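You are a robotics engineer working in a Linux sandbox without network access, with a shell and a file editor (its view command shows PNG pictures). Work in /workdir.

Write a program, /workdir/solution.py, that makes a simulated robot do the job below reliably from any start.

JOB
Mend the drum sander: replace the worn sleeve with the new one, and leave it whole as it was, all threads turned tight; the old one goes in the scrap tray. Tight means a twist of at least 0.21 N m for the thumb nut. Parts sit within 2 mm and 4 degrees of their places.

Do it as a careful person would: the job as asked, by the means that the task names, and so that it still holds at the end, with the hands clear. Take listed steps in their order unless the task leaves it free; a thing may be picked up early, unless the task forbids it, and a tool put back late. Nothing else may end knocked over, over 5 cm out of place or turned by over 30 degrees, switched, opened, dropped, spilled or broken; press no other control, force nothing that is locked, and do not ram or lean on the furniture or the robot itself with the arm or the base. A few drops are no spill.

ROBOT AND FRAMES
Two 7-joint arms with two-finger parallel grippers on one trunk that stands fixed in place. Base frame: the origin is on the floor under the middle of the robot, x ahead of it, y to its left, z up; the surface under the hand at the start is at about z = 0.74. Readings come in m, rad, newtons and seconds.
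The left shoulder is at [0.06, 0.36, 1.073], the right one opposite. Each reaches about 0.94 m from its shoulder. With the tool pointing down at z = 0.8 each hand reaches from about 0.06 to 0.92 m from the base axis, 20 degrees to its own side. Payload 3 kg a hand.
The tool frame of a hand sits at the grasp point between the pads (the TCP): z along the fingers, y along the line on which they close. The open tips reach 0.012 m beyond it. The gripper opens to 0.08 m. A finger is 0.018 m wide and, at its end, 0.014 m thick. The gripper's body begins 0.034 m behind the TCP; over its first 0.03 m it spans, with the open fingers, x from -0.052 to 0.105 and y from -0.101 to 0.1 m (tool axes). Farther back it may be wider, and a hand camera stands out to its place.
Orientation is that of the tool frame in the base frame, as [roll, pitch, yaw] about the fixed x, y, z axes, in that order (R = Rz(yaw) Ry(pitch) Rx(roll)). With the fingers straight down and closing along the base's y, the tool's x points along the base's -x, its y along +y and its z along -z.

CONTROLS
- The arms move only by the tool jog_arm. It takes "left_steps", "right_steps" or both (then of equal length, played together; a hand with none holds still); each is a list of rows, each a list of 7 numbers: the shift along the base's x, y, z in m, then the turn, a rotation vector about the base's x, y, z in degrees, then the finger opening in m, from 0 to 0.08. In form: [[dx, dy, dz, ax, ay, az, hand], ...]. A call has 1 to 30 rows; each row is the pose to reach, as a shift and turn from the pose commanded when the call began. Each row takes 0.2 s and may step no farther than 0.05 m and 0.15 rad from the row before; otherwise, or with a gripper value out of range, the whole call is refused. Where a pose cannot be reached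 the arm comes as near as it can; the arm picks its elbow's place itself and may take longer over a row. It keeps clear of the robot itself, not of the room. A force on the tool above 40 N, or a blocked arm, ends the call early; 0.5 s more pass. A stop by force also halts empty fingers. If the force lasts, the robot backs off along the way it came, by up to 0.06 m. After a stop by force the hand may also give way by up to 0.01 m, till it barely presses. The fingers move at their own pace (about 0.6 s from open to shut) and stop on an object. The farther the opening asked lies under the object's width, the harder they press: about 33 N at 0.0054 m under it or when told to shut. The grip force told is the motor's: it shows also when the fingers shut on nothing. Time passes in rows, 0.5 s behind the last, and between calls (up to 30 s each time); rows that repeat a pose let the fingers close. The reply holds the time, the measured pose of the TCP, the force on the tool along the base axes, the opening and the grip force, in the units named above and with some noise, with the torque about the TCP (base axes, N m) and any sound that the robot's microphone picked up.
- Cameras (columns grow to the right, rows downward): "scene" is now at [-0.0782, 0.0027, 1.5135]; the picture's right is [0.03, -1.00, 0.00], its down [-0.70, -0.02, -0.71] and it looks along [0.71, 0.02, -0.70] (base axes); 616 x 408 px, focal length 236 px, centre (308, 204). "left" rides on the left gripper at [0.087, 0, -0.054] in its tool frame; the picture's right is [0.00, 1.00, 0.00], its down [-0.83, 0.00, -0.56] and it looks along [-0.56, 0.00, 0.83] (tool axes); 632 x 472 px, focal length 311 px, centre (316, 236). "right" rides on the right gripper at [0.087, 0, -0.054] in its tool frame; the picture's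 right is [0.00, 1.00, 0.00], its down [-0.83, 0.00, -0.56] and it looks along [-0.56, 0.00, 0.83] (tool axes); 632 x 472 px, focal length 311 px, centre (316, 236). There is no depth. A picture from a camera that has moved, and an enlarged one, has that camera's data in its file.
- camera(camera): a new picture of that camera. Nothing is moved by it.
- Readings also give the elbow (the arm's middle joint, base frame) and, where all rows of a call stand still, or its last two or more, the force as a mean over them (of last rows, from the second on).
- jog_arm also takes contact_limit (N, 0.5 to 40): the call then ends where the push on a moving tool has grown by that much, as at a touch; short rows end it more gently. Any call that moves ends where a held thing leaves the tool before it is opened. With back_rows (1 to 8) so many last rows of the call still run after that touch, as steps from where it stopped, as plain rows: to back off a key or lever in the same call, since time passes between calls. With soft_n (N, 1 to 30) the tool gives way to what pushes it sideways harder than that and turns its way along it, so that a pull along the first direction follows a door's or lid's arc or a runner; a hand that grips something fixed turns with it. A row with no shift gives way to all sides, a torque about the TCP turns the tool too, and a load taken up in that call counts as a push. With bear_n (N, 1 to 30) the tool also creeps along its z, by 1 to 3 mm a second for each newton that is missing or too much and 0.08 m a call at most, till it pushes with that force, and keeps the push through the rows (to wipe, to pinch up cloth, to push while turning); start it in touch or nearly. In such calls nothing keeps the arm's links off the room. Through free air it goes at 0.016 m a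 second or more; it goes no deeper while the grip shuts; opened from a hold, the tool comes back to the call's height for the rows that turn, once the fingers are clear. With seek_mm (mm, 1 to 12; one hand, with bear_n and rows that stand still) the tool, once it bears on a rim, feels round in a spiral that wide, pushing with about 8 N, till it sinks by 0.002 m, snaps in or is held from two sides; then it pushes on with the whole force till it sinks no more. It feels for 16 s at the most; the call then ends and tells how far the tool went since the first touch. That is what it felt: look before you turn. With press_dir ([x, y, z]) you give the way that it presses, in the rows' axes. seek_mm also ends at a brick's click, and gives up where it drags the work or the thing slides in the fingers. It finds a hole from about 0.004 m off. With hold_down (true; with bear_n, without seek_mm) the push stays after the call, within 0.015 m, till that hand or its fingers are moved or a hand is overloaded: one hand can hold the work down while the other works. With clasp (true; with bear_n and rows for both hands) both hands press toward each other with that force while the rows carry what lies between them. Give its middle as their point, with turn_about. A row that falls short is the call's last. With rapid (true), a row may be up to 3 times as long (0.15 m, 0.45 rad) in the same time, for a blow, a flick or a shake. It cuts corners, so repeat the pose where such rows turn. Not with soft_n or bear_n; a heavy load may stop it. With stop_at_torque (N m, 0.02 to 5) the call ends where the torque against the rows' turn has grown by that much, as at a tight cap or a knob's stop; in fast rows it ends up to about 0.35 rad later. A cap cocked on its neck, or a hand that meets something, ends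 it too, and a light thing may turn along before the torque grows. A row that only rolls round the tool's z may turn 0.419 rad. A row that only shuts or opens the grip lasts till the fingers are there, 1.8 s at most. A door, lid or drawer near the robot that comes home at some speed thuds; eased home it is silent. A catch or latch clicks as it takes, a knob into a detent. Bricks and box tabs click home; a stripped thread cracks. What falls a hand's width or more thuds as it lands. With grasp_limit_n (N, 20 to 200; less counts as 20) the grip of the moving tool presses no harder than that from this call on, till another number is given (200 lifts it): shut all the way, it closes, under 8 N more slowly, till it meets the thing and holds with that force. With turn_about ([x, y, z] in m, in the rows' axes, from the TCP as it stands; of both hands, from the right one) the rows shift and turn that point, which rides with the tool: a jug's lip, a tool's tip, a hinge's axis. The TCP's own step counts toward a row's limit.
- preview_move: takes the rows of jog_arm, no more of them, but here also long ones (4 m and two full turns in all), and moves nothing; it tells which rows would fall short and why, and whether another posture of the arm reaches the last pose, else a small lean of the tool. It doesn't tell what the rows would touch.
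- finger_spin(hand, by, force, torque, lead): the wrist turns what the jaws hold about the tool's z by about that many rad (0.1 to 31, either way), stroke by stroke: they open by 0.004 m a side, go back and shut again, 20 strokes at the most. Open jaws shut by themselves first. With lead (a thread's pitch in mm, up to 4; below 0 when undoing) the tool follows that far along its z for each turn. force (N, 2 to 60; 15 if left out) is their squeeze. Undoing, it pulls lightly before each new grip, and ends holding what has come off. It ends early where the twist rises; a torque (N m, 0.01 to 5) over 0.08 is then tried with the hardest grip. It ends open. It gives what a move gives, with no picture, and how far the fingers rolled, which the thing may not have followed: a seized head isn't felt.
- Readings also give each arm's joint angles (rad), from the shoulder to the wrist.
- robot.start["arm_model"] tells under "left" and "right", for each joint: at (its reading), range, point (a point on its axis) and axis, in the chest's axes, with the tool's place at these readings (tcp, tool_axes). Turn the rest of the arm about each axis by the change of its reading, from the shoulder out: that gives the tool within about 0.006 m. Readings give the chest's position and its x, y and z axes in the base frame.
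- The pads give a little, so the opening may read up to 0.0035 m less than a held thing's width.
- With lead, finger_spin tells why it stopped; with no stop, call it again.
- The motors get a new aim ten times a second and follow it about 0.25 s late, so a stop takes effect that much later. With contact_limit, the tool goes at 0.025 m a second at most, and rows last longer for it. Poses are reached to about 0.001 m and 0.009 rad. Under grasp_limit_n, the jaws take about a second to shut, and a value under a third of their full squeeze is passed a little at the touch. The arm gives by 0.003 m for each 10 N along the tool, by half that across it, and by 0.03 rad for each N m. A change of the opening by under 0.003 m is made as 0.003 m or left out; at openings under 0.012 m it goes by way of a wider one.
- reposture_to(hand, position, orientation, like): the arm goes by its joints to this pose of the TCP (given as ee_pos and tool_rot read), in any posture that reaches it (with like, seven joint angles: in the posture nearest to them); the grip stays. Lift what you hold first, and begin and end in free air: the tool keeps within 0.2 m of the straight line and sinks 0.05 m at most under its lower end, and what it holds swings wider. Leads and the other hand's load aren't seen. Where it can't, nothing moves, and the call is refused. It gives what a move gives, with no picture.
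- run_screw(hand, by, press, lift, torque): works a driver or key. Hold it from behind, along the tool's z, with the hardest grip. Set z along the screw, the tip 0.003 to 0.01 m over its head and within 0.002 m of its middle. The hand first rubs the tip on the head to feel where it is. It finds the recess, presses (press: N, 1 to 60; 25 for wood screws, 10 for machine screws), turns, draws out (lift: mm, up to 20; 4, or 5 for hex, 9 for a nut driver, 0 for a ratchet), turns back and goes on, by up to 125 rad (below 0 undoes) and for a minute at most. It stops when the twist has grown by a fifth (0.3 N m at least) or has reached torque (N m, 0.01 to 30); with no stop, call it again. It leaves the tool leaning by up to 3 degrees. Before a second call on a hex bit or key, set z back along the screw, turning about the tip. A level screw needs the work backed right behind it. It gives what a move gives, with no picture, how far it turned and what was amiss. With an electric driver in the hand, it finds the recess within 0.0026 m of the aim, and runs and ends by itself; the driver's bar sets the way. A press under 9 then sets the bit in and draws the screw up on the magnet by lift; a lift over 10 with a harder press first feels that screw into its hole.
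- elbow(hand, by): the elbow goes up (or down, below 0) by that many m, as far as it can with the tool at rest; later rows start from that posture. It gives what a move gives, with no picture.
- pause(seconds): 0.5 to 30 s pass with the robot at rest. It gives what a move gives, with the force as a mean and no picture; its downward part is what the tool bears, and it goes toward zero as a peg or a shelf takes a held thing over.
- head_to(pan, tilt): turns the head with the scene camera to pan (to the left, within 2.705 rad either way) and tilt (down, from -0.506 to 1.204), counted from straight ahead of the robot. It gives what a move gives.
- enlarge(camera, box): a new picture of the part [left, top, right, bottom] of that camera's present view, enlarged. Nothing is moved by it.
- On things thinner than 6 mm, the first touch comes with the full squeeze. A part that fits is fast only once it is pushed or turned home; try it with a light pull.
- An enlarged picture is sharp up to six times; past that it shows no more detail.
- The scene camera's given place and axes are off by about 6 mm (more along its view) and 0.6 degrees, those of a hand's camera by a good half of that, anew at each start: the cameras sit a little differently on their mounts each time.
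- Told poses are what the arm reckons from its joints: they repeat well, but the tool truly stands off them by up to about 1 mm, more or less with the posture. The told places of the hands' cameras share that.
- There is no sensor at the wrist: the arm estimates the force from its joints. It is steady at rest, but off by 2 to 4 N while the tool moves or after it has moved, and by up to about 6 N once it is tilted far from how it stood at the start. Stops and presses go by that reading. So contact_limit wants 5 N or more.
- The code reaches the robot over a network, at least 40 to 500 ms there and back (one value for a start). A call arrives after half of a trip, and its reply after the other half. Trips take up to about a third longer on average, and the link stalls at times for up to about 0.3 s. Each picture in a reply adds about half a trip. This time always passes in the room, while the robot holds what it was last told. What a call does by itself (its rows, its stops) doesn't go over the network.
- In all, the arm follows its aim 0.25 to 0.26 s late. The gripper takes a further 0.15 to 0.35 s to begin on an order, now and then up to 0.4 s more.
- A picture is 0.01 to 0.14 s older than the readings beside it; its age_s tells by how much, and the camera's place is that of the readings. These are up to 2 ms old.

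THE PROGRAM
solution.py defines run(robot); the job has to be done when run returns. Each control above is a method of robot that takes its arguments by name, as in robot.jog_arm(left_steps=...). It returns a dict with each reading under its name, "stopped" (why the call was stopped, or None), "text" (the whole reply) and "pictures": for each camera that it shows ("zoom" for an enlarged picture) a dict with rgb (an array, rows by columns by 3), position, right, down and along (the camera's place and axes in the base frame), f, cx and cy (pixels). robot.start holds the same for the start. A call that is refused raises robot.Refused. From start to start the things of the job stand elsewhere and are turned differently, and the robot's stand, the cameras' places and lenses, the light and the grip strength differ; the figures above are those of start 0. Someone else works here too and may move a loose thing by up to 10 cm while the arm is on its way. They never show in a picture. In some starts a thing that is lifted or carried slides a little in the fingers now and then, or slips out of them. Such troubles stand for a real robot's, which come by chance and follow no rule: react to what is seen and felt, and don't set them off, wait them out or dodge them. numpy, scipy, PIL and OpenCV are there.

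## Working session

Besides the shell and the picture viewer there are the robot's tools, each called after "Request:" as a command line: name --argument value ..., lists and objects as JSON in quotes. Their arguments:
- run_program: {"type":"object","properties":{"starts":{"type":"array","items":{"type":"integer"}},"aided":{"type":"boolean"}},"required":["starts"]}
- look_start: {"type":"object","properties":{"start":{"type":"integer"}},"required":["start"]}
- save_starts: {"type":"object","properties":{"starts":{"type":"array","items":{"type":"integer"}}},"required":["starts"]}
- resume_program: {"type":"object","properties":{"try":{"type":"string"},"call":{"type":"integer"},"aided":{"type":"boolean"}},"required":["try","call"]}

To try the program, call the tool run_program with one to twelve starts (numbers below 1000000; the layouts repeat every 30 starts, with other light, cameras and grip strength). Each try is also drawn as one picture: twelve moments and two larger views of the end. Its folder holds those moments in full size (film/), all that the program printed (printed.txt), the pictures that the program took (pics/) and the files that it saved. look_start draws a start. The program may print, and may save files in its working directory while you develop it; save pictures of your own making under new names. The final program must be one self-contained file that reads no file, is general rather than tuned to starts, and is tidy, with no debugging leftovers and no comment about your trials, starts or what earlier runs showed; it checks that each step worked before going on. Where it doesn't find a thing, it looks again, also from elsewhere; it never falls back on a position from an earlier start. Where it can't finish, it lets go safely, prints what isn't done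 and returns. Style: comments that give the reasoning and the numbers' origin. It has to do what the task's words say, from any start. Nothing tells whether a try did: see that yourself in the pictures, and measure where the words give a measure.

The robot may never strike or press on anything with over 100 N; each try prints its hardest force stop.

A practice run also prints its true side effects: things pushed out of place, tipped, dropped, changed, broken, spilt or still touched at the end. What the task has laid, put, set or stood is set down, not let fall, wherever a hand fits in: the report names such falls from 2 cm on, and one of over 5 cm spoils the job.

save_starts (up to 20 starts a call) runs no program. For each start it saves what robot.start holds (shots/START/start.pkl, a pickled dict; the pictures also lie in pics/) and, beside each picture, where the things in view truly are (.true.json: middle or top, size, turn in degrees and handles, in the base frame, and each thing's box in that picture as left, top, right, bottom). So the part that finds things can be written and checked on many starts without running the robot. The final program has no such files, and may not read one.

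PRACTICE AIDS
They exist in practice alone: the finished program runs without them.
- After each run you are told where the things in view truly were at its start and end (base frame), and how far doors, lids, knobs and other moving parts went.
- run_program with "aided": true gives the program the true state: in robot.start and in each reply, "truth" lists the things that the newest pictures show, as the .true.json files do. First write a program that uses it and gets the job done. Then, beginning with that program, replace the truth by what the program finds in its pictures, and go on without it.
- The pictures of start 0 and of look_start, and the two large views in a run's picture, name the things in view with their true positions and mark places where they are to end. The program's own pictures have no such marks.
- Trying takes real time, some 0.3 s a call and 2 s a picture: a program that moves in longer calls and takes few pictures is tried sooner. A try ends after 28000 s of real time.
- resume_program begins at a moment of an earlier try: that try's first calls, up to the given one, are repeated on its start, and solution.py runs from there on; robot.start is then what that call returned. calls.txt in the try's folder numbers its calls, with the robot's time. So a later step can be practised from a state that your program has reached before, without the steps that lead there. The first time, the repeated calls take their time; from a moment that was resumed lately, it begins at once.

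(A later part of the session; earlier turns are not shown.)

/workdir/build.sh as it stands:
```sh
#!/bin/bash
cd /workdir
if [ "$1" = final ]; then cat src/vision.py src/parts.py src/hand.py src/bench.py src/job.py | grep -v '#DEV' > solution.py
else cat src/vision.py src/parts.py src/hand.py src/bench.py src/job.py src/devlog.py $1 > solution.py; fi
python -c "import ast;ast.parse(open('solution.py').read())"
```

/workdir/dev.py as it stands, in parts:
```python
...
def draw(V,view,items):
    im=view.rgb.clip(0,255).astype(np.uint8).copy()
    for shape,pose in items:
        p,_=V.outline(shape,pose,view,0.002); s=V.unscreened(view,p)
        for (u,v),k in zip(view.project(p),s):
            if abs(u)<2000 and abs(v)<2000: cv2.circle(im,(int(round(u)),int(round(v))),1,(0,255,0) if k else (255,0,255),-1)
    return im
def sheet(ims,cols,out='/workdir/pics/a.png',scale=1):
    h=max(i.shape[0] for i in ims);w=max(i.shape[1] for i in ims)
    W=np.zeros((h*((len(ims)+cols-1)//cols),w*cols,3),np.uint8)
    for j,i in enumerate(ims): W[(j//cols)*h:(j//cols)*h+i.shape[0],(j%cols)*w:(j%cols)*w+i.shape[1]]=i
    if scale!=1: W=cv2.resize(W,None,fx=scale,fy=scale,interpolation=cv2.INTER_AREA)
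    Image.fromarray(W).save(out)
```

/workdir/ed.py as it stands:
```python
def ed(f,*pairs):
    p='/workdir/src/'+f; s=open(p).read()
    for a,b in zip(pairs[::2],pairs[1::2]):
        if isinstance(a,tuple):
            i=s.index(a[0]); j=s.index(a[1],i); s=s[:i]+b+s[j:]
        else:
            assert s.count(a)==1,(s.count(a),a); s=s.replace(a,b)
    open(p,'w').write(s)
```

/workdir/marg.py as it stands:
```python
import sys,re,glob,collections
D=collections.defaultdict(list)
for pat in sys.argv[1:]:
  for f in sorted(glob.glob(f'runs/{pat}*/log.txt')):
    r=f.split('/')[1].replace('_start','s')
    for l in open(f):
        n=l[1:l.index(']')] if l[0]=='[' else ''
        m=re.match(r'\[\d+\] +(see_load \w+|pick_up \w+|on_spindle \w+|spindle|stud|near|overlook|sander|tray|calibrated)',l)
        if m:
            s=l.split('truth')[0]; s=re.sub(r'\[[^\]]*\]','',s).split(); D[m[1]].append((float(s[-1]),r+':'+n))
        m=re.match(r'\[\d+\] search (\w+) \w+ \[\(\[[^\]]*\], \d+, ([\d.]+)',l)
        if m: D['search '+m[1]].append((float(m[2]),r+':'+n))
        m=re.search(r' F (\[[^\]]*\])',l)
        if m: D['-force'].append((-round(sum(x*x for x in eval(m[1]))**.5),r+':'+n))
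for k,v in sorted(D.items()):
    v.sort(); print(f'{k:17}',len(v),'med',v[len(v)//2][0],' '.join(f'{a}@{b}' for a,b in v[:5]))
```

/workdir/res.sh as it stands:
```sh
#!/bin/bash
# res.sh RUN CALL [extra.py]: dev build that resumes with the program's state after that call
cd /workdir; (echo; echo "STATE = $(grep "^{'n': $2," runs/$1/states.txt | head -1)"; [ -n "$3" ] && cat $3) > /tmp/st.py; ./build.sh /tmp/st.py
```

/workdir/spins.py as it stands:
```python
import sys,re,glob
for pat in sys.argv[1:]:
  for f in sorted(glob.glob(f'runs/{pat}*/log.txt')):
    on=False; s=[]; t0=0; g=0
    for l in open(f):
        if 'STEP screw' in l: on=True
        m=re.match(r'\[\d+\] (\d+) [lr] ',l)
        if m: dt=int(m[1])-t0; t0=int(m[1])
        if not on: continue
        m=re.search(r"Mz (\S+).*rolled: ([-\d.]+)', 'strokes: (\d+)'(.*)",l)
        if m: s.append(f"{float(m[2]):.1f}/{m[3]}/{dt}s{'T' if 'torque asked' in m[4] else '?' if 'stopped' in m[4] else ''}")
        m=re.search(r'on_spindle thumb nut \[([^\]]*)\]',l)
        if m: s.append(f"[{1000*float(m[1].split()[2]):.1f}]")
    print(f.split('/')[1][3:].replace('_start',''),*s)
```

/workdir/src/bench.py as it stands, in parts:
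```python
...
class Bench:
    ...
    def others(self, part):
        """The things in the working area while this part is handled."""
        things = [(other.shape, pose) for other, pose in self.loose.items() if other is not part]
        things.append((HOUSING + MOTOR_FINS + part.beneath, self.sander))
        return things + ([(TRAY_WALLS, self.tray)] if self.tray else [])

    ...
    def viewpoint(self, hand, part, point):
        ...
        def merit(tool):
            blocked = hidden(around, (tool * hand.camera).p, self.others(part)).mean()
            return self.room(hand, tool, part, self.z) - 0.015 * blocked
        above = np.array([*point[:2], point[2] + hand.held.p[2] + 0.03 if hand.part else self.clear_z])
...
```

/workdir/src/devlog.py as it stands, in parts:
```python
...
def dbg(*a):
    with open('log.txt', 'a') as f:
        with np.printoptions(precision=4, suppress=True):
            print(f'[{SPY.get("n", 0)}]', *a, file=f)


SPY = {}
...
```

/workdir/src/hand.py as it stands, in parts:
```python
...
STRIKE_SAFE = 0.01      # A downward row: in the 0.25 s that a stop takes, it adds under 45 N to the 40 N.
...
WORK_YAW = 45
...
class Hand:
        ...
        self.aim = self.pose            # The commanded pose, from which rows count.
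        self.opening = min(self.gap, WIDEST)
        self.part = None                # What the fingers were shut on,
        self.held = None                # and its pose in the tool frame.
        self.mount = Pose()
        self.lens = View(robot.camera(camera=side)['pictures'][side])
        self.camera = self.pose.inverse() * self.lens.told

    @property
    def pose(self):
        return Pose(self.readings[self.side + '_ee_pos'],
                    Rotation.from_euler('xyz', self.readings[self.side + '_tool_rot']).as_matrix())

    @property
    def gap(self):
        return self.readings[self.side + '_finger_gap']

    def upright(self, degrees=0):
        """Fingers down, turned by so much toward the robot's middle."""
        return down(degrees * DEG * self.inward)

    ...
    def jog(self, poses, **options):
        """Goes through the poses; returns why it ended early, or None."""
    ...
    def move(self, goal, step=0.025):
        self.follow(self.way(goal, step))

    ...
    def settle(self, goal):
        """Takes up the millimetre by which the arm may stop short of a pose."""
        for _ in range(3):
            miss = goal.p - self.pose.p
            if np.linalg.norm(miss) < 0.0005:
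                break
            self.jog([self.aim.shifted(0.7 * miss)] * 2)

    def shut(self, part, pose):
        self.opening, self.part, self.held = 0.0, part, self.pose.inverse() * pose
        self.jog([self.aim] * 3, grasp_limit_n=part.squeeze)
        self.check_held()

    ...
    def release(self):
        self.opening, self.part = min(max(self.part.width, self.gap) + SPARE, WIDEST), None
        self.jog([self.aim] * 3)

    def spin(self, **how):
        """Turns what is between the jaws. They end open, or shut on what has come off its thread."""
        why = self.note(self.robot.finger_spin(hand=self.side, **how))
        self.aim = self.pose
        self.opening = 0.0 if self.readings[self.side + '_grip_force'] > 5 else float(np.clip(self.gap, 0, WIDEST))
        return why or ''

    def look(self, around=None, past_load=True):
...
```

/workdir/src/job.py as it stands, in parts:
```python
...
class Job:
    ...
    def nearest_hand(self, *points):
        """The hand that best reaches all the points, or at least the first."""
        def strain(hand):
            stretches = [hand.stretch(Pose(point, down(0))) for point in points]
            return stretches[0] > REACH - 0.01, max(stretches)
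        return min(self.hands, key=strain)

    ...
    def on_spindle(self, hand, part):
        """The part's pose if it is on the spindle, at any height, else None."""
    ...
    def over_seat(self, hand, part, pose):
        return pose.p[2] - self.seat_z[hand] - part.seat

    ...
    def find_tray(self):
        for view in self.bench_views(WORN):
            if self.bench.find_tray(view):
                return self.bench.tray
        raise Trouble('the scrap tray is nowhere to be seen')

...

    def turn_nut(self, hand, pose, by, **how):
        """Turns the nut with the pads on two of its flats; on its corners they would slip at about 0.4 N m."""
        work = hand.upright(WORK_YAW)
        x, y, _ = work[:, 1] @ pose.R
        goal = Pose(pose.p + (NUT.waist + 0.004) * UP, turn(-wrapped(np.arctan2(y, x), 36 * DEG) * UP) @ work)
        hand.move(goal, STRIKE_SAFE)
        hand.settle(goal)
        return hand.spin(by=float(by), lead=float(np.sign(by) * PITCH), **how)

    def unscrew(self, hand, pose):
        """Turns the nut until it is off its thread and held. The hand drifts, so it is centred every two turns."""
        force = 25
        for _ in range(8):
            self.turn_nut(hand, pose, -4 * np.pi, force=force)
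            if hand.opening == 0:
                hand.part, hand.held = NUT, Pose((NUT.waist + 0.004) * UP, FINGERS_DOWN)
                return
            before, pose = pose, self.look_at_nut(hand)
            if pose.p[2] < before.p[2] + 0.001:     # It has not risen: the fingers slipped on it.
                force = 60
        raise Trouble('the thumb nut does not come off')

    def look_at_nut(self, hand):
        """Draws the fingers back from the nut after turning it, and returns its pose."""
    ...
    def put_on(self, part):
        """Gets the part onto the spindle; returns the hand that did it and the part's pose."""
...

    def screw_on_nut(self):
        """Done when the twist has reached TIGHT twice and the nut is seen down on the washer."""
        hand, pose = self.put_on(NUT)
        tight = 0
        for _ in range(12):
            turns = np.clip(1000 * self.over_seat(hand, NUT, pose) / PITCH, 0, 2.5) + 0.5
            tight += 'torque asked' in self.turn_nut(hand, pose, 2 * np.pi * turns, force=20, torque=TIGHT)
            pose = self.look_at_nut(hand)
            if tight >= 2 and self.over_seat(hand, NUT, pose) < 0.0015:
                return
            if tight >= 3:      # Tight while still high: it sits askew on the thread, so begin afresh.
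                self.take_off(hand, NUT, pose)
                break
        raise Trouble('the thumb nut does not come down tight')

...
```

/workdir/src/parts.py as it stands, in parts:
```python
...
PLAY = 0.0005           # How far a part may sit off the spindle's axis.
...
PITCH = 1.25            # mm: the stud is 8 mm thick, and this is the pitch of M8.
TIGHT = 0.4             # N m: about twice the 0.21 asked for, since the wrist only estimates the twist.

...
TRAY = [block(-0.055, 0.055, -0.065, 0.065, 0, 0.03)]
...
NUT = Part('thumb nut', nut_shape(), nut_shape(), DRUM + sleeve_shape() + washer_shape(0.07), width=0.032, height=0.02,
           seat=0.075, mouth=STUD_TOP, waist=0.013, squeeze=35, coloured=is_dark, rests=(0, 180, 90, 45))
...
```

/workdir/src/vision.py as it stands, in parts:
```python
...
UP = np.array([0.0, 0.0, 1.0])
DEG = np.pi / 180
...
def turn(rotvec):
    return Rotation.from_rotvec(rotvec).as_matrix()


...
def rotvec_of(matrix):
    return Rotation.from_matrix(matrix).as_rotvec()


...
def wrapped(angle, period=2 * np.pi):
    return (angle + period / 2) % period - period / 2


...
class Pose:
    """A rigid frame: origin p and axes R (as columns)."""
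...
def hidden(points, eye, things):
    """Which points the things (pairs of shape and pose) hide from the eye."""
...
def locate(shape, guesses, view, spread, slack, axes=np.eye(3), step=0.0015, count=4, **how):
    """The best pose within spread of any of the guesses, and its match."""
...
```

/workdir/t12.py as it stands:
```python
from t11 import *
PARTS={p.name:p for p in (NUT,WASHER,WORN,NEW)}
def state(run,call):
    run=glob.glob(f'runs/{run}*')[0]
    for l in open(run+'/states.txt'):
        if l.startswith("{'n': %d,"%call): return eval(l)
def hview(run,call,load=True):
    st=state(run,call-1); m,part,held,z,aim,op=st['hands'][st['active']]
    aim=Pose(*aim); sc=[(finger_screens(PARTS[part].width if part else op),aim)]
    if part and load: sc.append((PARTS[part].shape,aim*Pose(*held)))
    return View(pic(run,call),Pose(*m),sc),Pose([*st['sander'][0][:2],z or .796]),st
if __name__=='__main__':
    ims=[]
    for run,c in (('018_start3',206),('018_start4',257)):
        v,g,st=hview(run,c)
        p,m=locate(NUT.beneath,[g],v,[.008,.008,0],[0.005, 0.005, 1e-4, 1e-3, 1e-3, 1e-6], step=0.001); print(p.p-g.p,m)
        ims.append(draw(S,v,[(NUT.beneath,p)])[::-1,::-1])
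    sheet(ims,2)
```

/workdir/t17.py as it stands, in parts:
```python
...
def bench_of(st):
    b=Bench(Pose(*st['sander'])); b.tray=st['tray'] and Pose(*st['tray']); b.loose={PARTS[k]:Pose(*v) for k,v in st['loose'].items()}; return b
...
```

Request:
run_program --starts '[15,22,23,25,26,27,28,29]' --aided true

```text
start 15: the program ran to its end; ended at 944 s after 289 calls; force stops 0; side effects: none; picture: runs/033_start15/film.png
truly, at the start (base frame, m): new sleeve middle [0.48, -0.157, 0.775], turned -105.0 degrees; clamp washer middle [0.65, -0.005, 0.868], turned -90.0 degrees; thumb nut middle [0.65, -0.005, 0.881], turned -90.0 degrees; worn sleeve middle [0.65, -0.005, 0.831], turned -90.0 degrees; scrap tray top [0.62, 0.265, 0.744], turned -90.0 degrees; scrap tray middle [0.62, 0.265, 0.755], turned -90.0 degrees; drum sander middle [0.677, -0.005, 0.813], turned -90.0 degrees
truly, at the end (base frame, m): new sleeve middle [0.649, -0.004, 0.831], turned -113.0 degrees; clamp washer middle [0.649, -0.004, 0.868], turned -91.0 degrees; thumb nut middle [0.649, -0.004, 0.881], turned 178.0 degrees; worn sleeve middle [0.617, 0.274, 0.779], turned -60.0 degrees; scrap tray top [0.62, 0.265, 0.744], turned -90.0 degrees; scrap tray middle [0.62, 0.265, 0.755], turned -90.0 degrees
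truly, parts that move: white mailer tuck flap turns from 90 (shut) to 0 (open) degrees: -0 at the start, -0 to -0 on the way, -0 at the end; white mailer lid turns from 90 (shut) to 0 (open) degrees: -0 at the start, -0 to -0 on the way, -0 at the end; white mailer left lid wing turns from 90 (shut) to 0 (open) degrees: 0 at the start, 0 to 0 on the way, 0 at the end; white mailer right lid wing turns from 90 (shut) to 0 (open) degrees: 0 at the start, 0 to 0 on the way, 0 at the end; white mailer back wall turns from 90 (shut) to 0 (open) degrees: -0 at the start, -0 to -0 on the way, -0 at the end; white mailer left back ear turns from 90 (shut) to 0 (open) degrees: 0 at the start, 0 to 0 on the way, 0 at the end; white mailer right back ear turns from 90 (shut) to 0 (open) degrees: 0 at the start, 0 to 0 on the way, 0 at the end
Trouble: the new sleeve is no longer where it was
Done: the new sleeve is on, the thumb nut is tight, and the worn sleeve is in the scrap tray.

start 22: the program ran to its end; ended at 981 s after 259 calls; force stops 0; side effects: none; picture: runs/033_start22/film.png
truly, at the start (base frame, m): new sleeve middle [0.492, -0.2, 0.775], turned 95.0 degrees; clamp washer middle [0.65, -0.105, 0.868], turned -90.0 degrees; thumb nut middle [0.65, -0.105, 0.881], turned -90.0 degrees; worn sleeve middle [0.65, -0.105, 0.831], turned -90.0 degrees; scrap tray top [0.62, 0.165, 0.744], turned -90.0 degrees; scrap tray middle [0.62, 0.165, 0.755], turned -90.0 degrees; sander leaflet middle [0.824, 0.294, 0.873], turned -89.0 degrees; drum sander middle [0.677, -0.105, 0.813], turned -90.0 degrees
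truly, at the end (base frame, m): new sleeve middle [0.649, -0.105, 0.831], turned 93.0 degrees; clamp washer middle [0.649, -0.105, 0.868], turned -96.0 degrees; thumb nut middle [0.649, -0.105, 0.881], turned 178.0 degrees; worn sleeve middle [0.619, 0.165, 0.779], turned -56.0 degrees; scrap tray top [0.62, 0.165, 0.744], turned -90.0 degrees
truly, parts that move: white mailer tuck flap turns from 90 (shut) to 0 (open) degrees: -0 at the start, -0 to -0 on the way, -0 at the end; white mailer lid turns from 90 (shut) to 0 (open) degrees: -0 at the start, -0 to -0 on the way, -0 at the end; white mailer left lid wing turns from 90 (shut) to 0 (open) degrees: 0 at the start, 0 to 0 on the way, 0 at the end; white mailer right lid wing turns from 90 (shut) to 0 (open) degrees: 0 at the start, 0 to 0 on the way, 0 at the end; white mailer back wall turns from 90 (shut) to 0 (open) degrees: -0 at the start, -0 to -0 on the way, -0 at the end; white mailer left back ear turns from 90 (shut) to 0 (open) degrees: 0 at the start, 0 to 0 on the way, 0 at the end; white mailer right back ear turns from 90 (shut) to 0 (open) degrees: 0 at the start, 0 to 0 on the way, 0 at the end
Done: the new sleeve is on, the thumb nut is tight, and the worn sleeve is in the scrap tray.

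start 23: the program ran to its end; ended at 862 s after 260 calls; force stops 0; side effects: none; picture: runs/033_start23/film.png
truly, at the start (base frame, m): new sleeve middle [0.556, -0.216, 0.775], turned 176.0 degrees; clamp washer middle [0.65, -0.055, 0.868], turned -90.0 degrees; thumb nut middle [0.65, -0.055, 0.881], turned -90.0 degrees; worn sleeve middle [0.65, -0.055, 0.831], turned -90.0 degrees; scrap tray top [0.62, 0.215, 0.744], turned -90.0 degrees; mailer leaflet middle [0.833, -0.445, 0.873], turned 90.0 degrees; scrap tray middle [0.62, 0.215, 0.755], turned -90.0 degrees; drum sander middle [0.677, -0.055, 0.813], turned -90.0 degrees; sander leaflet middle [0.811, 0.328, 0.873], turned -85.0 degrees
truly, at the end (base frame, m): new sleeve middle [0.65, -0.054, 0.831], turned 177.0 degrees; clamp washer middle [0.65, -0.056, 0.868], turned -58.0 degrees; thumb nut middle [0.649, -0.055, 0.881], turned -161.0 degrees; worn sleeve middle [0.606, 0.215, 0.779], turned -60.0 degrees; scrap tray top [0.62, 0.215, 0.744], turned -90.0 degrees; scrap tray middle [0.62, 0.215, 0.755], turned -90.0 degrees; sander leaflet middle [0.811, 0.328, 0.873], turned -85.0 degrees
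truly, parts that move: white mailer tuck flap turns from 90 (shut) to 0 (open) degrees: -0 at the start, -0 to -0 on the way, -0 at the end; white mailer lid turns from 90 (shut) to 0 (open) degrees: -0 at the start, -0 to -0 on the way, -0 at the end; white mailer left lid wing turns from 90 (shut) to 0 (open) degrees: 0 at the start, 0 to 0 on the way, 0 at the end; white mailer right lid wing turns from 90 (shut) to 0 (open) degrees: 0 at the start, 0 to 0 on the way, 0 at the end; white mailer back wall turns from 90 (shut) to 0 (open) degrees: -0 at the start, -0 to -0 on the way, -0 at the end; white mailer left back ear turns from 90 (shut) to 0 (open) degrees: 0 at the start, 0 to 0 on the way, 0 at the end; white mailer right back ear turns from 90 (shut) to 0 (open) degrees: 0 at the start, 0 to 0 on the way, 0 at the end
Done: the new sleeve is on, the thumb nut is tight, and the worn sleeve is in the scrap tray.

start 25: the program ran to its end; ended at 841 s after 259 calls; force stops 0; side effects: none; picture: runs/033_start25/film.png
truly, at the start (base frame, m): new sleeve middle [0.531, -0.193, 0.775], turned 16.0 degrees; clamp washer middle [0.7, -0.055, 0.868], turned -90.0 degrees; thumb nut middle [0.7, -0.055, 0.881], turned -90.0 degrees; worn sleeve middle [0.7, -0.055, 0.831], turned -90.0 degrees; scrap tray top [0.67, 0.215, 0.744], turned -90.0 degrees; scrap tray middle [0.67, 0.215, 0.755], turned -90.0 degrees; drum sander middle [0.727, -0.055, 0.813], turned -90.0 degrees
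truly, at the end (base frame, m): new sleeve middle [0.7, -0.055, 0.831], turned 11.0 degrees; clamp washer middle [0.7, -0.054, 0.868], turned -91.0 degrees; thumb nut middle [0.7, -0.055, 0.881], turned -155.0 degrees; worn sleeve middle [0.667, 0.224, 0.779], turned -60.0 degrees; scrap tray top [0.67, 0.215, 0.744], turned -90.0 degrees; scrap tray middle [0.67, 0.215, 0.755], turned -90.0 degrees
truly, parts that move: white mailer tuck flap turns from 90 (shut) to 0 (open) degrees: -0 at the start, -0 to -0 on the way, -0 at the end; white mailer lid turns from 90 (shut) to 0 (open) degrees: -0 at the start, -0 to -0 on the way, -0 at the end; white mailer left lid wing turns from 90 (shut) to 0 (open) degrees: 0 at the start, 0 to 0 on the way, 0 at the end; white mailer right lid wing turns from 90 (shut) to 0 (open) degrees: 0 at the start, 0 to 0 on the way, 0 at the end; white mailer back wall turns from 90 (shut) to 0 (open) degrees: -0 at the start, -0 to -0 on the way, -0 at the end; white mailer left back ear turns from 90 (shut) to 0 (open) degrees: 0 at the start, 0 to 0 on the way, 0 at the end; white mailer right back ear turns from 90 (shut) to 0 (open) degrees: 0 at the start, 0 to 0 on the way, 0 at the end
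Trouble: the new sleeve is no longer where it was
Done: the new sleeve is on, the thumb nut is tight, and the worn sleeve is in the scrap tray.

start 26: the program ran to its end; ended at 812 s after 249 calls; force stops 0; side effects: none; picture: runs/033_start26/film.png
truly, at the start (base frame, m): new sleeve middle [0.6, -0.201, 0.775], turned -101.0 degrees; clamp washer middle [0.7, -0.055, 0.868], turned -90.0 degrees; thumb nut middle [0.7, -0.055, 0.881], turned -90.0 degrees; worn sleeve middle [0.7, -0.055, 0.831], turned -90.0 degrees; scrap tray top [0.67, 0.215, 0.744], turned -90.0 degrees; scrap tray middle [0.67, 0.215, 0.755], turned -90.0 degrees; sander leaflet middle [0.908, 0.329, 0.873], turned -84.0 degrees; drum sander middle [0.727, -0.055, 0.813], turned -90.0 degrees
truly, at the end (base frame, m): new sleeve middle [0.7, -0.054, 0.831], turned -101.0 degrees; clamp washer middle [0.7, -0.055, 0.868], turned -14.0 degrees; thumb nut middle [0.7, -0.055, 0.881], turned -145.0 degrees; worn sleeve middle [0.669, 0.214, 0.779], turned -60.0 degrees; scrap tray top [0.67, 0.215, 0.744], turned -90.0 degrees; scrap tray middle [0.67, 0.215, 0.755], turned -90.0 degrees
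truly, parts that move: white mailer tuck flap turns from 90 (shut) to 0 (open) degrees: -0 at the start, -0 to -0 on the way, -0 at the end; white mailer lid turns from 90 (shut) to 0 (open) degrees: -0 at the start, -0 to -0 on the way, -0 at the end; white mailer left lid wing turns from 90 (shut) to 0 (open) degrees: 0 at the start, 0 to 0 on the way, 0 at the end; white mailer right lid wing turns from 90 (shut) to 0 (open) degrees: 0 at the start, 0 to 0 on the way, 0 at the end; white mailer back wall turns from 90 (shut) to 0 (open) degrees: -0 at the start, -0 to -0 on the way, -0 at the end; white mailer left back ear turns from 90 (shut) to 0 (open) degrees: 0 at the start, 0 to 0 on the way, 0 at the end; white mailer right back ear turns from 90 (shut) to 0 (open) degrees: 0 at the start, 0 to 0 on the way, 0 at the end
Done: the new sleeve is on, the thumb nut is tight, and the worn sleeve is in the scrap tray.

start 27: the program ran to its end; ended at 897 s after 263 calls; force stops 0; side effects: none; picture: runs/033_start27/film.png
truly, at the start (base frame, m): new sleeve middle [0.638, -0.217, 0.775], turned 136.0 degrees; clamp washer middle [0.7, -0.055, 0.868], turned -90.0 degrees; thumb nut middle [0.7, -0.055, 0.881], turned -90.0 degrees; worn sleeve middle [0.7, -0.055, 0.831], turned -90.0 degrees; scrap tray top [0.67, 0.215, 0.744], turned -90.0 degrees; scrap tray middle [0.67, 0.215, 0.755], turned -90.0 degrees; drum sander middle [0.727, -0.055, 0.813], turned -90.0 degrees
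truly, at the end (base frame, m): new sleeve middle [0.7, -0.054, 0.831], turned 134.0 degrees; clamp washer middle [0.7, -0.054, 0.868], turned -145.0 degrees; thumb nut middle [0.7, -0.055, 0.881], turned -124.0 degrees; worn sleeve middle [0.667, 0.224, 0.779], turned -61.0 degrees; scrap tray top [0.67, 0.215, 0.744], turned -90.0 degrees; scrap tray middle [0.67, 0.215, 0.755], turned -90.0 degrees
truly, parts that move: white mailer tuck flap turns from 90 (shut) to 0 (open) degrees: -0 at the start, -0 to -0 on the way, -0 at the end; white mailer left lid wing turns from 90 (shut) to 0 (open) degrees: 0 at the start, 0 to 0 on the way, 0 at the end; white mailer lid turns from 90 (shut) to 0 (open) degrees: -0 at the start, -0 to -0 on the way, -0 at the end; white mailer right lid wing turns from 90 (shut) to 0 (open) degrees: 0 at the start, 0 to 0 on the way, 0 at the end; white mailer back wall turns from 90 (shut) to 0 (open) degrees: -0 at the start, -0 to -0 on the way, -0 at the end; white mailer left back ear turns from 90 (shut) to 0 (open) degrees: 0 at the start, 0 to 0 on the way, 0 at the end; white mailer right back ear turns from 90 (shut) to 0 (open) degrees: 0 at the start, 0 to 0 on the way, 0 at the end
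Trouble: the clamp washer is no longer where it was
Done: the new sleeve is on, the thumb nut is tight, and the worn sleeve is in the scrap tray.

start 28: the program ran to its end; ended at 866 s after 252 calls; force stops 0; side effects: none; picture: runs/033_start28/film.png
truly, at the start (base frame, m): new sleeve middle [0.585, -0.197, 0.775], turned -82.0 degrees; clamp washer middle [0.7, -0.055, 0.868], turned -90.0 degrees; thumb nut middle [0.7, -0.055, 0.881], turned -90.0 degrees; worn sleeve middle [0.7, -0.055, 0.831], turned -90.0 degrees; scrap tray top [0.67, 0.215, 0.744], turned -90.0 degrees; scrap tray middle [0.67, 0.215, 0.755], turned -90.0 degrees; drum sander middle [0.727, -0.055, 0.813], turned -90.0 degrees; sander leaflet middle [0.855, 0.342, 0.873], turned -92.0 degrees
truly, at the end (base frame, m): new sleeve middle [0.699, -0.055, 0.831], turned -86.0 degrees; clamp washer middle [0.7, -0.055, 0.868], turned -8.0 degrees; thumb nut middle [0.699, -0.055, 0.881], turned -169.0 degrees; worn sleeve middle [0.669, 0.218, 0.779], turned -60.0 degrees; scrap tray top [0.67, 0.215, 0.744], turned -90.0 degrees; scrap tray middle [0.67, 0.215, 0.755], turned -90.0 degrees
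truly, parts that move: white mailer tuck flap turns from 90 (shut) to 0 (open) degrees: -0 at the start, -0 to -0 on the way, -0 at the end; white mailer lid turns from 90 (shut) to 0 (open) degrees: -0 at the start, -0 to -0 on the way, -0 at the end; white mailer left lid wing turns from 90 (shut) to 0 (open) degrees: 0 at the start, 0 to 0 on the way, 0 at the end; white mailer right lid wing turns from 90 (shut) to 0 (open) degrees: 0 at the start, 0 to 0 on the way, 0 at the end; white mailer back wall turns from 90 (shut) to 0 (open) degrees: -0 at the start, -0 to -0 on the way, -0 at the end; white mailer left back ear turns from 90 (shut) to 0 (open) degrees: 0 at the start, 0 to 0 on the way, 0 at the end; white mailer right back ear turns from 90 (shut) to 0 (open) degrees: 0 at the start, 0 to 0 on the way, 0 at the end
Done: the new sleeve is on, the thumb nut is tight, and the worn sleeve is in the scrap tray.

start 29: the program ran to its end; ended at 937 s after 245 calls; force stops 0; side effects: none; picture: runs/033_start29/film.png
truly, at the start (base frame, m): new sleeve middle [0.669, -0.2, 0.775], turned 14.0 degrees; clamp washer middle [0.7, 0.045, 0.868], turned -90.0 degrees; thumb nut middle [0.7, 0.045, 0.881], turned -90.0 degrees; worn sleeve middle [0.7, 0.045, 0.831], turned -90.0 degrees; scrap tray top [0.67, 0.315, 0.744], turned -90.0 degrees; drum sander middle [0.727, 0.045, 0.813], turned -90.0 degrees; scrap tray middle [0.67, 0.315, 0.755], turned -90.0 degrees; sander leaflet middle [0.863, 0.439, 0.873], turned -94.0 degrees
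truly, at the end (base frame, m): new sleeve middle [0.699, 0.045, 0.831], turned 31.0 degrees; clamp washer middle [0.699, 0.046, 0.868], turned 129.0 degrees; thumb nut middle [0.699, 0.045, 0.881], turned -159.0 degrees; worn sleeve middle [0.671, 0.316, 0.779], turned -60.0 degrees; scrap tray top [0.67, 0.315, 0.744], turned -90.0 degrees; scrap tray middle [0.67, 0.315, 0.755], turned -90.0 degrees
truly, parts that move: white mailer tuck flap turns from 90 (shut) to 0 (open) degrees: -0 at the start, -0 to -0 on the way, -0 at the end; white mailer lid turns from 90 (shut) to 0 (open) degrees: -0 at the start, -0 to -0 on the way, -0 at the end; white mailer left lid wing turns from 90 (shut) to 0 (open) degrees: 0 at the start, 0 to 0 on the way, 0 at the end; white mailer right lid wing turns from 90 (shut) to 0 (open) degrees: 0 at the start, 0 to 0 on the way, 0 at the end; white mailer back wall turns from 90 (shut) to 0 (open) degrees: -0 at the start, -0 to -0 on the way, -0 at the end; white mailer left back ear turns from 90 (shut) to 0 (open) degrees: 0 at the start, 0 to 0 on the way, 0 at the end; white mailer right back ear turns from 90 (shut) to 0 (open) degrees: 0 at the start, 0 to 0 on the way, 0 at the end
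Done: the new sleeve is on, the thumb nut is tight, and the worn sleeve is in the scrap tray.
```

```bash
cd /workdir; python marg.py 033; python spins.py 033
```

```text
-force            1526 med -1 -6@033s22:218 -5@033s23:196 -5@033s27:38 -5@033s29:149 -5@033s29:150
calibrated        16 med 0.89 0.85@033s29:23 0.86@033s15:23 0.87@033s26:23 0.88@033s22:23 0.88@033s29:40
near              64 med 0.91 0.83@033s23:34 0.83@033s29:17 0.84@033s29:29 0.85@033s25:12 0.85@033s28:36
on_spindle clamp  16 med 0.89 0.8@033s26:85 0.81@033s27:91 0.83@033s26:189 0.86@033s22:85 0.87@033s22:194
on_spindle new    8 med 0.98 0.96@033s28:163 0.97@033s23:172 0.98@033s25:170 0.98@033s27:168 0.98@033s29:153
on_spindle thumb  80 med 0.93 0.88@033s28:236 0.9@033s15:247 0.9@033s15:275 0.9@033s28:44 0.91@033s15:282
on_spindle worn   8 med 0.99 0.97@033s15:107 0.97@033s23:116 0.98@033s27:118 0.99@033s22:111 0.99@033s26:110
overlook          16 med 0.8 0.72@033s25:27 0.76@033s28:27 0.77@033s15:10 0.77@033s25:10 0.78@033s22:10
pick_up clamp     9 med 0.86 0.09@033s27:177 0.85@033s27:186 0.86@033s22:172 0.86@033s23:178 0.86@033s28:170
pick_up new       10 med 0.97 0.07@033s15:138 0.08@033s25:141 0.94@033s28:144 0.97@033s15:148 0.97@033s22:144
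pick_up thumb     8 med 0.97 0.89@033s28:199 0.9@033s27:217 0.95@033s26:197 0.95@033s29:190 0.97@033s15:205
sander            8 med 0.88 0.73@033s25:8 0.85@033s29:8 0.86@033s27:8 0.88@033s23:8 0.88@033s26:8
search clamp      19 med 0.87 0.18@033s27:180 0.8@033s27:181 0.83@033s22:169 0.84@033s22:106 0.85@033s27:113
search new        37 med 0.97 0.23@033s15:141 0.85@033s25:93 0.86@033s25:41 0.86@033s25:70 0.88@033s27:73
search thumb      16 med 0.95 0.92@033s15:201 0.92@033s28:196 0.92@033s28:84 0.93@033s15:79 0.94@033s25:203
search worn       8 med 0.97 0.94@033s28:137 0.95@033s26:136 0.96@033s15:131 0.97@033s22:137 0.97@033s25:133
see_load clamp    32 med 0.93 0.81@033s15:182 0.86@033s25:186 0.86@033s27:107 0.86@033s28:102 0.87@033s25:99
see_load new      16 med 0.95 0.91@033s26:155 0.93@033s15:156 0.93@033s28:156 0.94@033s23:158 0.94@033s29:142
see_load thumb    32 med 0.91 0.84@033s22:70 0.84@033s23:222 0.87@033s25:69 0.88@033s26:68 0.89@033s15:69
see_load worn     18 med 0.94 0.56@033s23:134 0.91@033s15:125 0.91@033s26:130 0.92@033s26:119 0.92@033s29:120
spindle           24 med 0.88 0.59@033s23:221 0.75@033s15:215 0.78@033s22:212 0.83@033s28:155 0.84@033s28:211
stud              16 med 0.88 0.3@033s23:221 0.35@033s15:215 0.66@033s23:189 0.67@033s27:228 0.68@033s25:220
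tray              57 med 0.86 0.43@033s22:126 0.47@033s28:126 0.48@033s26:125 0.5@033s22:126 0.52@033s25:123
15 [7.4] 18.0/7/66s [3.9] 18.3/7/67s [0.4] 5.4/3/23s [-0.2] 3.1/3/22s [-0.2] 3.1/3/22s [-0.4] 3.1/3/21s [-0.1] 3.1/3/21s [-0.1] 0.7/2/16sT [-0.4] 0.8/2/16sT [-0.2]
22 [7.5] 18.5/7/68s [3.8] 18.3/7/67s [0.2] 3.9/3/22s [0.1] 3.2/4/31sT [-0.3] 3.1/3/22s [-0.3] 2.5/4/28sT [-0.2]
23 [7.3] 18.3/7/67s [3.7] 18.3/7/67s [0.1] 2.8/5/38sT [-0.2] 1.1/4/26sT [-0.3]
25 [7.5] 18.2/7/70s [3.8] 18.2/7/68s [0.2] 3.2/4/30sT [-0.1] 0.0/2/14sT [-0.1]
26 [7.5] 18.2/7/66s [4.2] 18.2/7/67s [0.7] 1.8/3/18sT [0.0] 0.0/2/13sT [0.1]
27 [7.6] 17.8/7/67s [4.1] 18.3/7/66s [0.4] 2.0/3/19sT [-0.1] 0.2/2/14sT [-0.2]
28 [7.4] 18.3/7/71s [3.7] 18.3/7/67s [0.2] 3.2/4/29sT [-0.2] 1.1/5/33sT [-0.1]
29 [7.6] 18.9/7/68s [3.8] 18.9/7/68s [0.4] 2.1/3/20sT [-0.2] 3.1/3/21s [-0.3] 1.1/2/16sT [0.1]
```

```bash
cd /workdir && python - <<'E'
from t17 import *
S.dbg=print
ims=[]
for r,c in (('033_start22',126),('033_start25',123),('033_start28',126)):
    st=state(r,c-1); b=bench_of(st); v=hview(r,c)[0]
    S.GOOD=.3; b.find_tray(v); ims.append(draw(S,v,[(TRAY,b.tray)]))
for r,c in (('033_start23',221),('033_start15',215),('030_start19',184)):
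    v,g,st=hview(r,c); part=PARTS[st['hands'][st['active']][1]]
    p,m=locate(part.beneath,[g],v,[.008,.008,0],[0.005, 0.005, 1e-4, 1e-3, 1e-3, 1e-6], step=0.001,play=PLAY); ims.append(draw(S,v,[(part.beneath,p)]))
sheet(ims,3)
E
grep -n "on_spindle thumb" runs/033_start15/log.txt | tail -8 | head -3 | cut -c1-80
```

```text
tray [0.6054 0.1677 0.7402] 3.02430867939471 0.5
tray [0.6647 0.2461 0.7402] -60.56777904141429 0.29
tray [0.6595 0.225  0.7401] -90.19190827379579 0.58
tray [0.6507 0.2219 0.74  ] -86.68278752682032 0.47
245:[239] on_spindle thumb nut [-0.     -0.0003  0.0004] [-0.      0.0003] 0.92
253:[247] on_spindle thumb nut [-0.0004 -0.0006 -0.0002] [ 0.001  -0.0004] 0.9
259:[253] on_spindle thumb nut [-0.0005 -0.0004 -0.0002] [0.0102 0.0099] 0.92
```

View /workdir/pics/a.png

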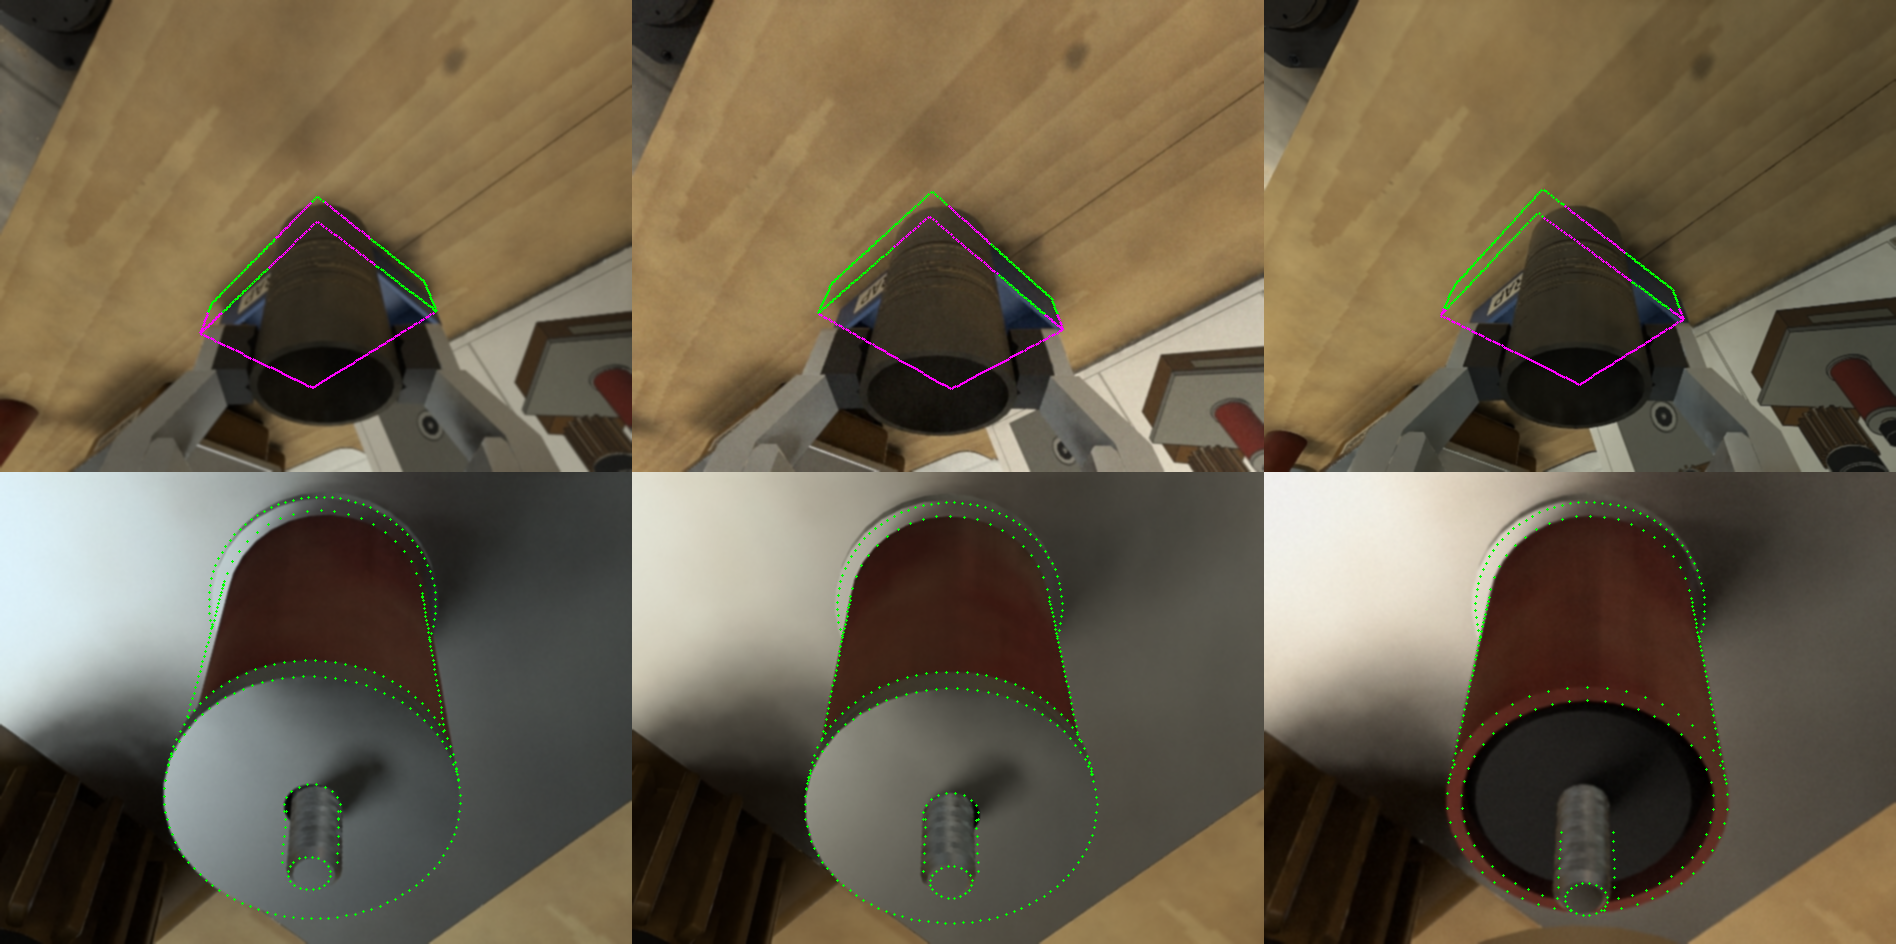

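```bash
cd /workdir && python - <<'E'
from ed import ed
ed('bench.py',"""            blocked = hidden(around, (tool * hand.camera).p, self.others(part)).mean()
""","""            load = [(hand.part.shape, tool * hand.held)] if hand.part else []
            blocked = hidden(around, (tool * hand.camera).p, self.others(part) + load).mean()
""")
E
cat > x_tq.py <<'E'
def prelude(job, steps):
    hand = job.nearest_hand(job.bench.sander.p)
    pose = job.on_spindle(hand, NUT)
    for k in range(9):
        work = hand.upright(WORK_YAW)
        x, y, _ = work[:, 1] @ pose.R
        goal = Pose(pose.p + (NUT.waist + 0.003) * UP, turn(-wrapped(np.arctan2(y, x), 36 * DEG) * UP) @ work)
        hand.move(goal, STRIKE_SAFE); hand.settle(goal)
        if k == 0:
            why = hand.spin(by=2 * np.pi, force=20, lead=PITCH); dbg('TWIST spin', why)
        else:
            hand.shut(NUT, pose); m0 = hand.readings[hand.side + '_moment'][2]; gap = hand.gap; R0 = hand.pose.R
            why = hand.jog([hand.aim * Pose(R=turn(d * 1.5 * DEG * UP)) for d in range(1, 31)], stop_at_torque=0.4)
            dbg('TWIST', why and why[:60], round(rotvec_of(R0.T @ hand.pose.R)[2] / DEG, 1), m0, hand.readings[hand.side + '_moment'][2], gap, hand.gap)
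            hand.release()
        pose = job.look_at_nut(hand)
        dbg('TWIST   ', SPY[NUT.name]['yaw'], round(rotvec_of(pose.R)[2] / DEG, 1), round(1000 * job.over_seat(hand, NUT, pose), 1), pose.p[:2])
    return []
E
./res.sh 033_start15 239 x_tq.py
```

```text
(no output)
```

Request:
resume_program --try "runs/033_start15" --call 239 --aided true

```text
start 15: the program ran to its end; ended at 889 s after 75 calls; force stops 0; side effects: none; picture: runs/034_start15/film.png
truly, at the start (base frame, m): new sleeve middle [0.48, -0.157, 0.775], turned -105.0 degrees; clamp washer middle [0.65, -0.005, 0.868], turned -90.0 degrees; thumb nut middle [0.65, -0.005, 0.881], turned -90.0 degrees; worn sleeve middle [0.65, -0.005, 0.831], turned -90.0 degrees; scrap tray top [0.62, 0.265, 0.744], turned -90.0 degrees; scrap tray middle [0.62, 0.265, 0.755], turned -90.0 degrees; drum sander middle [0.677, -0.005, 0.813], turned -90.0 degrees
truly, at the end (base frame, m): new sleeve middle [0.65, -0.004, 0.831], turned -113.0 degrees; clamp washer middle [0.65, -0.004, 0.868], turned -92.0 degrees; thumb nut middle [0.65, -0.005, 0.881], turned -166.0 degrees; worn sleeve middle [0.617, 0.274, 0.779], turned -60.0 degrees; scrap tray top [0.62, 0.265, 0.744], turned -90.0 degrees; drum sander middle [0.677, -0.005, 0.813], turned -90.0 degrees; white mailer tuck flap middle [0.847, 0.025, 0.741], turned to -0.0 degrees (shut 90.0, open 0.0); scrap tray middle [0.62, 0.265, 0.755], turned -90.0 degrees; white mailer lid middle [0.928, 0.025, 0.741], turned to -0.0 degrees (shut 90.0, open 0.0); white mailer left lid wing middle [0.926, -0.077, 0.741], turned to 0.0 degrees (shut 90.0, open 0.0); white mailer right lid wing middle [0.926,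 0.128, 0.741], turned to 0.0 degrees (shut 90.0, open 0.0); white mailer back wall middle [1.012, 0.025, 0.741], turned to -0.0 degrees (shut 90.0, open 0.0); white mailer left back ear middle [1.014, -0.089, 0.741], turned to 0.0 degrees (shut 90.0, open 0.0); white mailer right back ear middle [1.014, 0.14, 0.741], turned to 0.0 degrees (shut 90.0, open 0.0); sander leaflet middle [0.843, 0.379, 0.873], turned -88.0 degrees; mailer leaflet middle [0.833, -0.395, 0.873], turned 90.0 degrees
truly, parts that move: white mailer tuck flap turns from 90 (shut) to 0 (open) degrees: -0 at the start, -0 to -0 on the way, -0 at the end; white mailer lid turns from 90 (shut) to 0 (open) degrees: -0 at the start, -0 to -0 on the way, -0 at the end; white mailer left lid wing turns from 90 (shut) to 0 (open) degrees: 0 at the start, 0 to 0 on the way, 0 at the end; white mailer right lid wing turns from 90 (shut) to 0 (open) degrees: 0 at the start, 0 to 0 on the way, 0 at the end; white mailer back wall turns from 90 (shut) to 0 (open) degrees: -0 at the start, -0 to -0 on the way, -0 at the end; white mailer left back ear turns from 90 (shut) to 0 (open) degrees: 0 at the start, 0 to 0 on the way, 0 at the end; white mailer right back ear turns from 90 (shut) to 0 (open) degrees: 0 at the start, 0 to 0 on the way, 0 at the end
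Done: the new sleeve is on, the thumb nut is tight, and the worn sleeve is in the scrap tray.
```

```bash
cd /workdir && grep -E "TWIST|spin<" runs/034*/log.txt | cut -c1-290
```

```text
[248] 798 r spin<prelude<resumed [0.6495, -0.0052, 0.887] lean [ 0.1 -0.1] yaw 48 F [0.5, -0.7, -0.3] Mz 0.06 gap 0.0479 0.1 ['fingers rolled: 3.229', 'strokes: 6', 'stopped: it turns too hard, or the strokes slip, at about 0.56 N m']
[248] TWIST spin it turns too hard, or the strokes slip, at about 0.56 N m
[251] TWIST    -155.0 -11.1 -0.4 [ 0.6495 -0.0051]
[254] TWIST stopped in row 2 (right hand): the torque grew by the amount 0.1 0.39 0.19 0.0297 0.0294
[258] TWIST    -156.0 -12.2 -0.2 [ 0.6495 -0.005 ]
[264] TWIST None 45.1 0.21 0.03 0.0297 0.029
[268] TWIST    -161.0 -16.9 -0.1 [ 0.6496 -0.005 ]
[271] TWIST stopped in row 3 (right hand): the torque grew by the amount 0.5 0.26 0.08 0.0297 0.0297
[275] TWIST    -162.0 -17.5 -0.3 [ 0.6496 -0.005 ]
[278] TWIST stopped in row 2 (right hand): the torque grew by the amount 0.0 0.24 0.21 0.0297 0.0297
[282] TWIST    -162.0 18.3 -0.2 [ 0.6495 -0.0051]
[286] TWIST stopped in row 3 (right hand): the torque grew by the amount 1.3 0.21 0.11 0.0297 0.0297
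[290] TWIST    -163.0 17.4 -0.2 [ 0.6492 -0.0052]
[293] TWIST stopped in row 3 (right hand): the torque grew by the amount 0.3 0.28 0.1 0.0297 0.0297
[297] TWIST    -163.0 -18.9 -0.1 [ 0.6494 -0.005 ]
[303] TWIST stopped in row 6 (right hand): the torque grew by the amount 6.7 0.22 0.09 0.0297 0.0304
[307] TWIST    -165.0 14.7 -0.4 [ 0.6495 -0.0051]
[310] TWIST stopped in row 3 (right hand): the torque grew by the amount -0.0 0.1 0.16 0.0297 0.0297
[314] TWIST    -166.0 14.6 -0.5 [ 0.6495 -0.0051]
```

```bash
cd /workdir && python - <<'E'
from ed import ed
ed('job.py',
("    def turn_nut(self","    def unscrew(self"),'''    def face_flats(self, hand, pose):
        """Puts the open fingers by two of the nut's flats, where they can twist it hardest."""
        work = hand.upright(WORK_YAW)
        x, y, _ = work[:, 1] @ pose.R
        goal = Pose(pose.p + (NUT.waist + 0.004) * UP, turn(-wrapped(np.arctan2(y, x), 36 * DEG) * UP) @ work)
        hand.move(goal, STRIKE_SAFE)
        hand.settle(goal)

''',
"            self.turn_nut(hand, pose, -4 * np.pi, force=force)\n","            self.face_flats(hand, pose)\n            hand.spin(by=-4 * np.pi, force=force, lead=-PITCH)\n",
("    def screw_on_nut(self):","            if tight >= 2 and"),
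'''    def screw_on_nut(self):
        """Spins the nut down, then tightens it slowly till it has borne TIGHT twice and is seen on the washer."""
        hand, pose = self.put_on(NUT)
        snug, tight = False, 0
        for _ in range(14):
            self.face_flats(hand, pose)
            if snug:
                snug = hand.tighten(pose)
                tight += snug
            else:
                turns = np.clip(1000 * self.over_seat(hand, NUT, pose) / PITCH, 0, 2.5) + 0.5
                snug = hand.spin(by=float(2 * np.pi * turns), force=20, lead=PITCH, torque=SNUG)
            pose = self.look_at_nut(hand)
''')
ed('hand.py','''        """Turns what is between the jaws. They end open, or shut on what has come off its thread."""''',
'''        """Turns the nut; tells whether that ended early. The jaws end open, unless the nut has come off."""''',
"        return why or ''\n",'''        return bool(why)

    def tighten(self, nut):
        """Turns the nut on slowly, by 45 degrees at most; tells whether the twist reached TIGHT."""
        idle = self.twist
        self.shut(NUT, nut)
        # Shutting on the flats already twists the nut, either way, and the stop counts from there.
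        growth = max(TIGHT - (self.twist - idle), TIGHT / 2)
        rows = [self.aim * Pose(R=turn(1.5 * row * DEG * UP)) for row in range(1, 31)]
        why = self.jog(rows, stop_at_torque=growth)
        self.release()
        return 'torque grew' in (why or '')
''',
"    def upright(self",'''    @property
    def twist(self):
        return self.readings[self.side + '_moment'][2]

    def upright(self''')
ed('parts.py',"TIGHT = 0.4 ","SNUG = 0.3              # N m: under the 0.4 at which the pads skate over the nut's corners in a fast spin.\nTIGHT = 0.4 ")
E
cat > x_tq.py <<'E'
def prelude(job, steps):
    hand = job.nearest_hand(job.bench.sander.p)
    for rep in range(4):
        job.screw_on_nut()
        pose = job.on_spindle(hand, NUT); y0 = SPY[NUT.name]['yaw']
        job.face_flats(hand, pose); idle = hand.twist; hand.shut(NUT, pose); out = []
        for i in range(20):
            hand.jog([hand.aim * Pose(R=turn(-d * DEG * UP)) for d in (2, 4)]); out.append(round(idle - hand.twist, 2))
        hand.release(); i2 = hand.twist; job.look_at_nut(hand)
        dbg('TWIST', y0, SPY[NUT.name]['yaw'], round(idle - i2, 2), out)
    return []
E
./res.sh 033_start15 239 x_tq.py
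```

```text
(no output)
```

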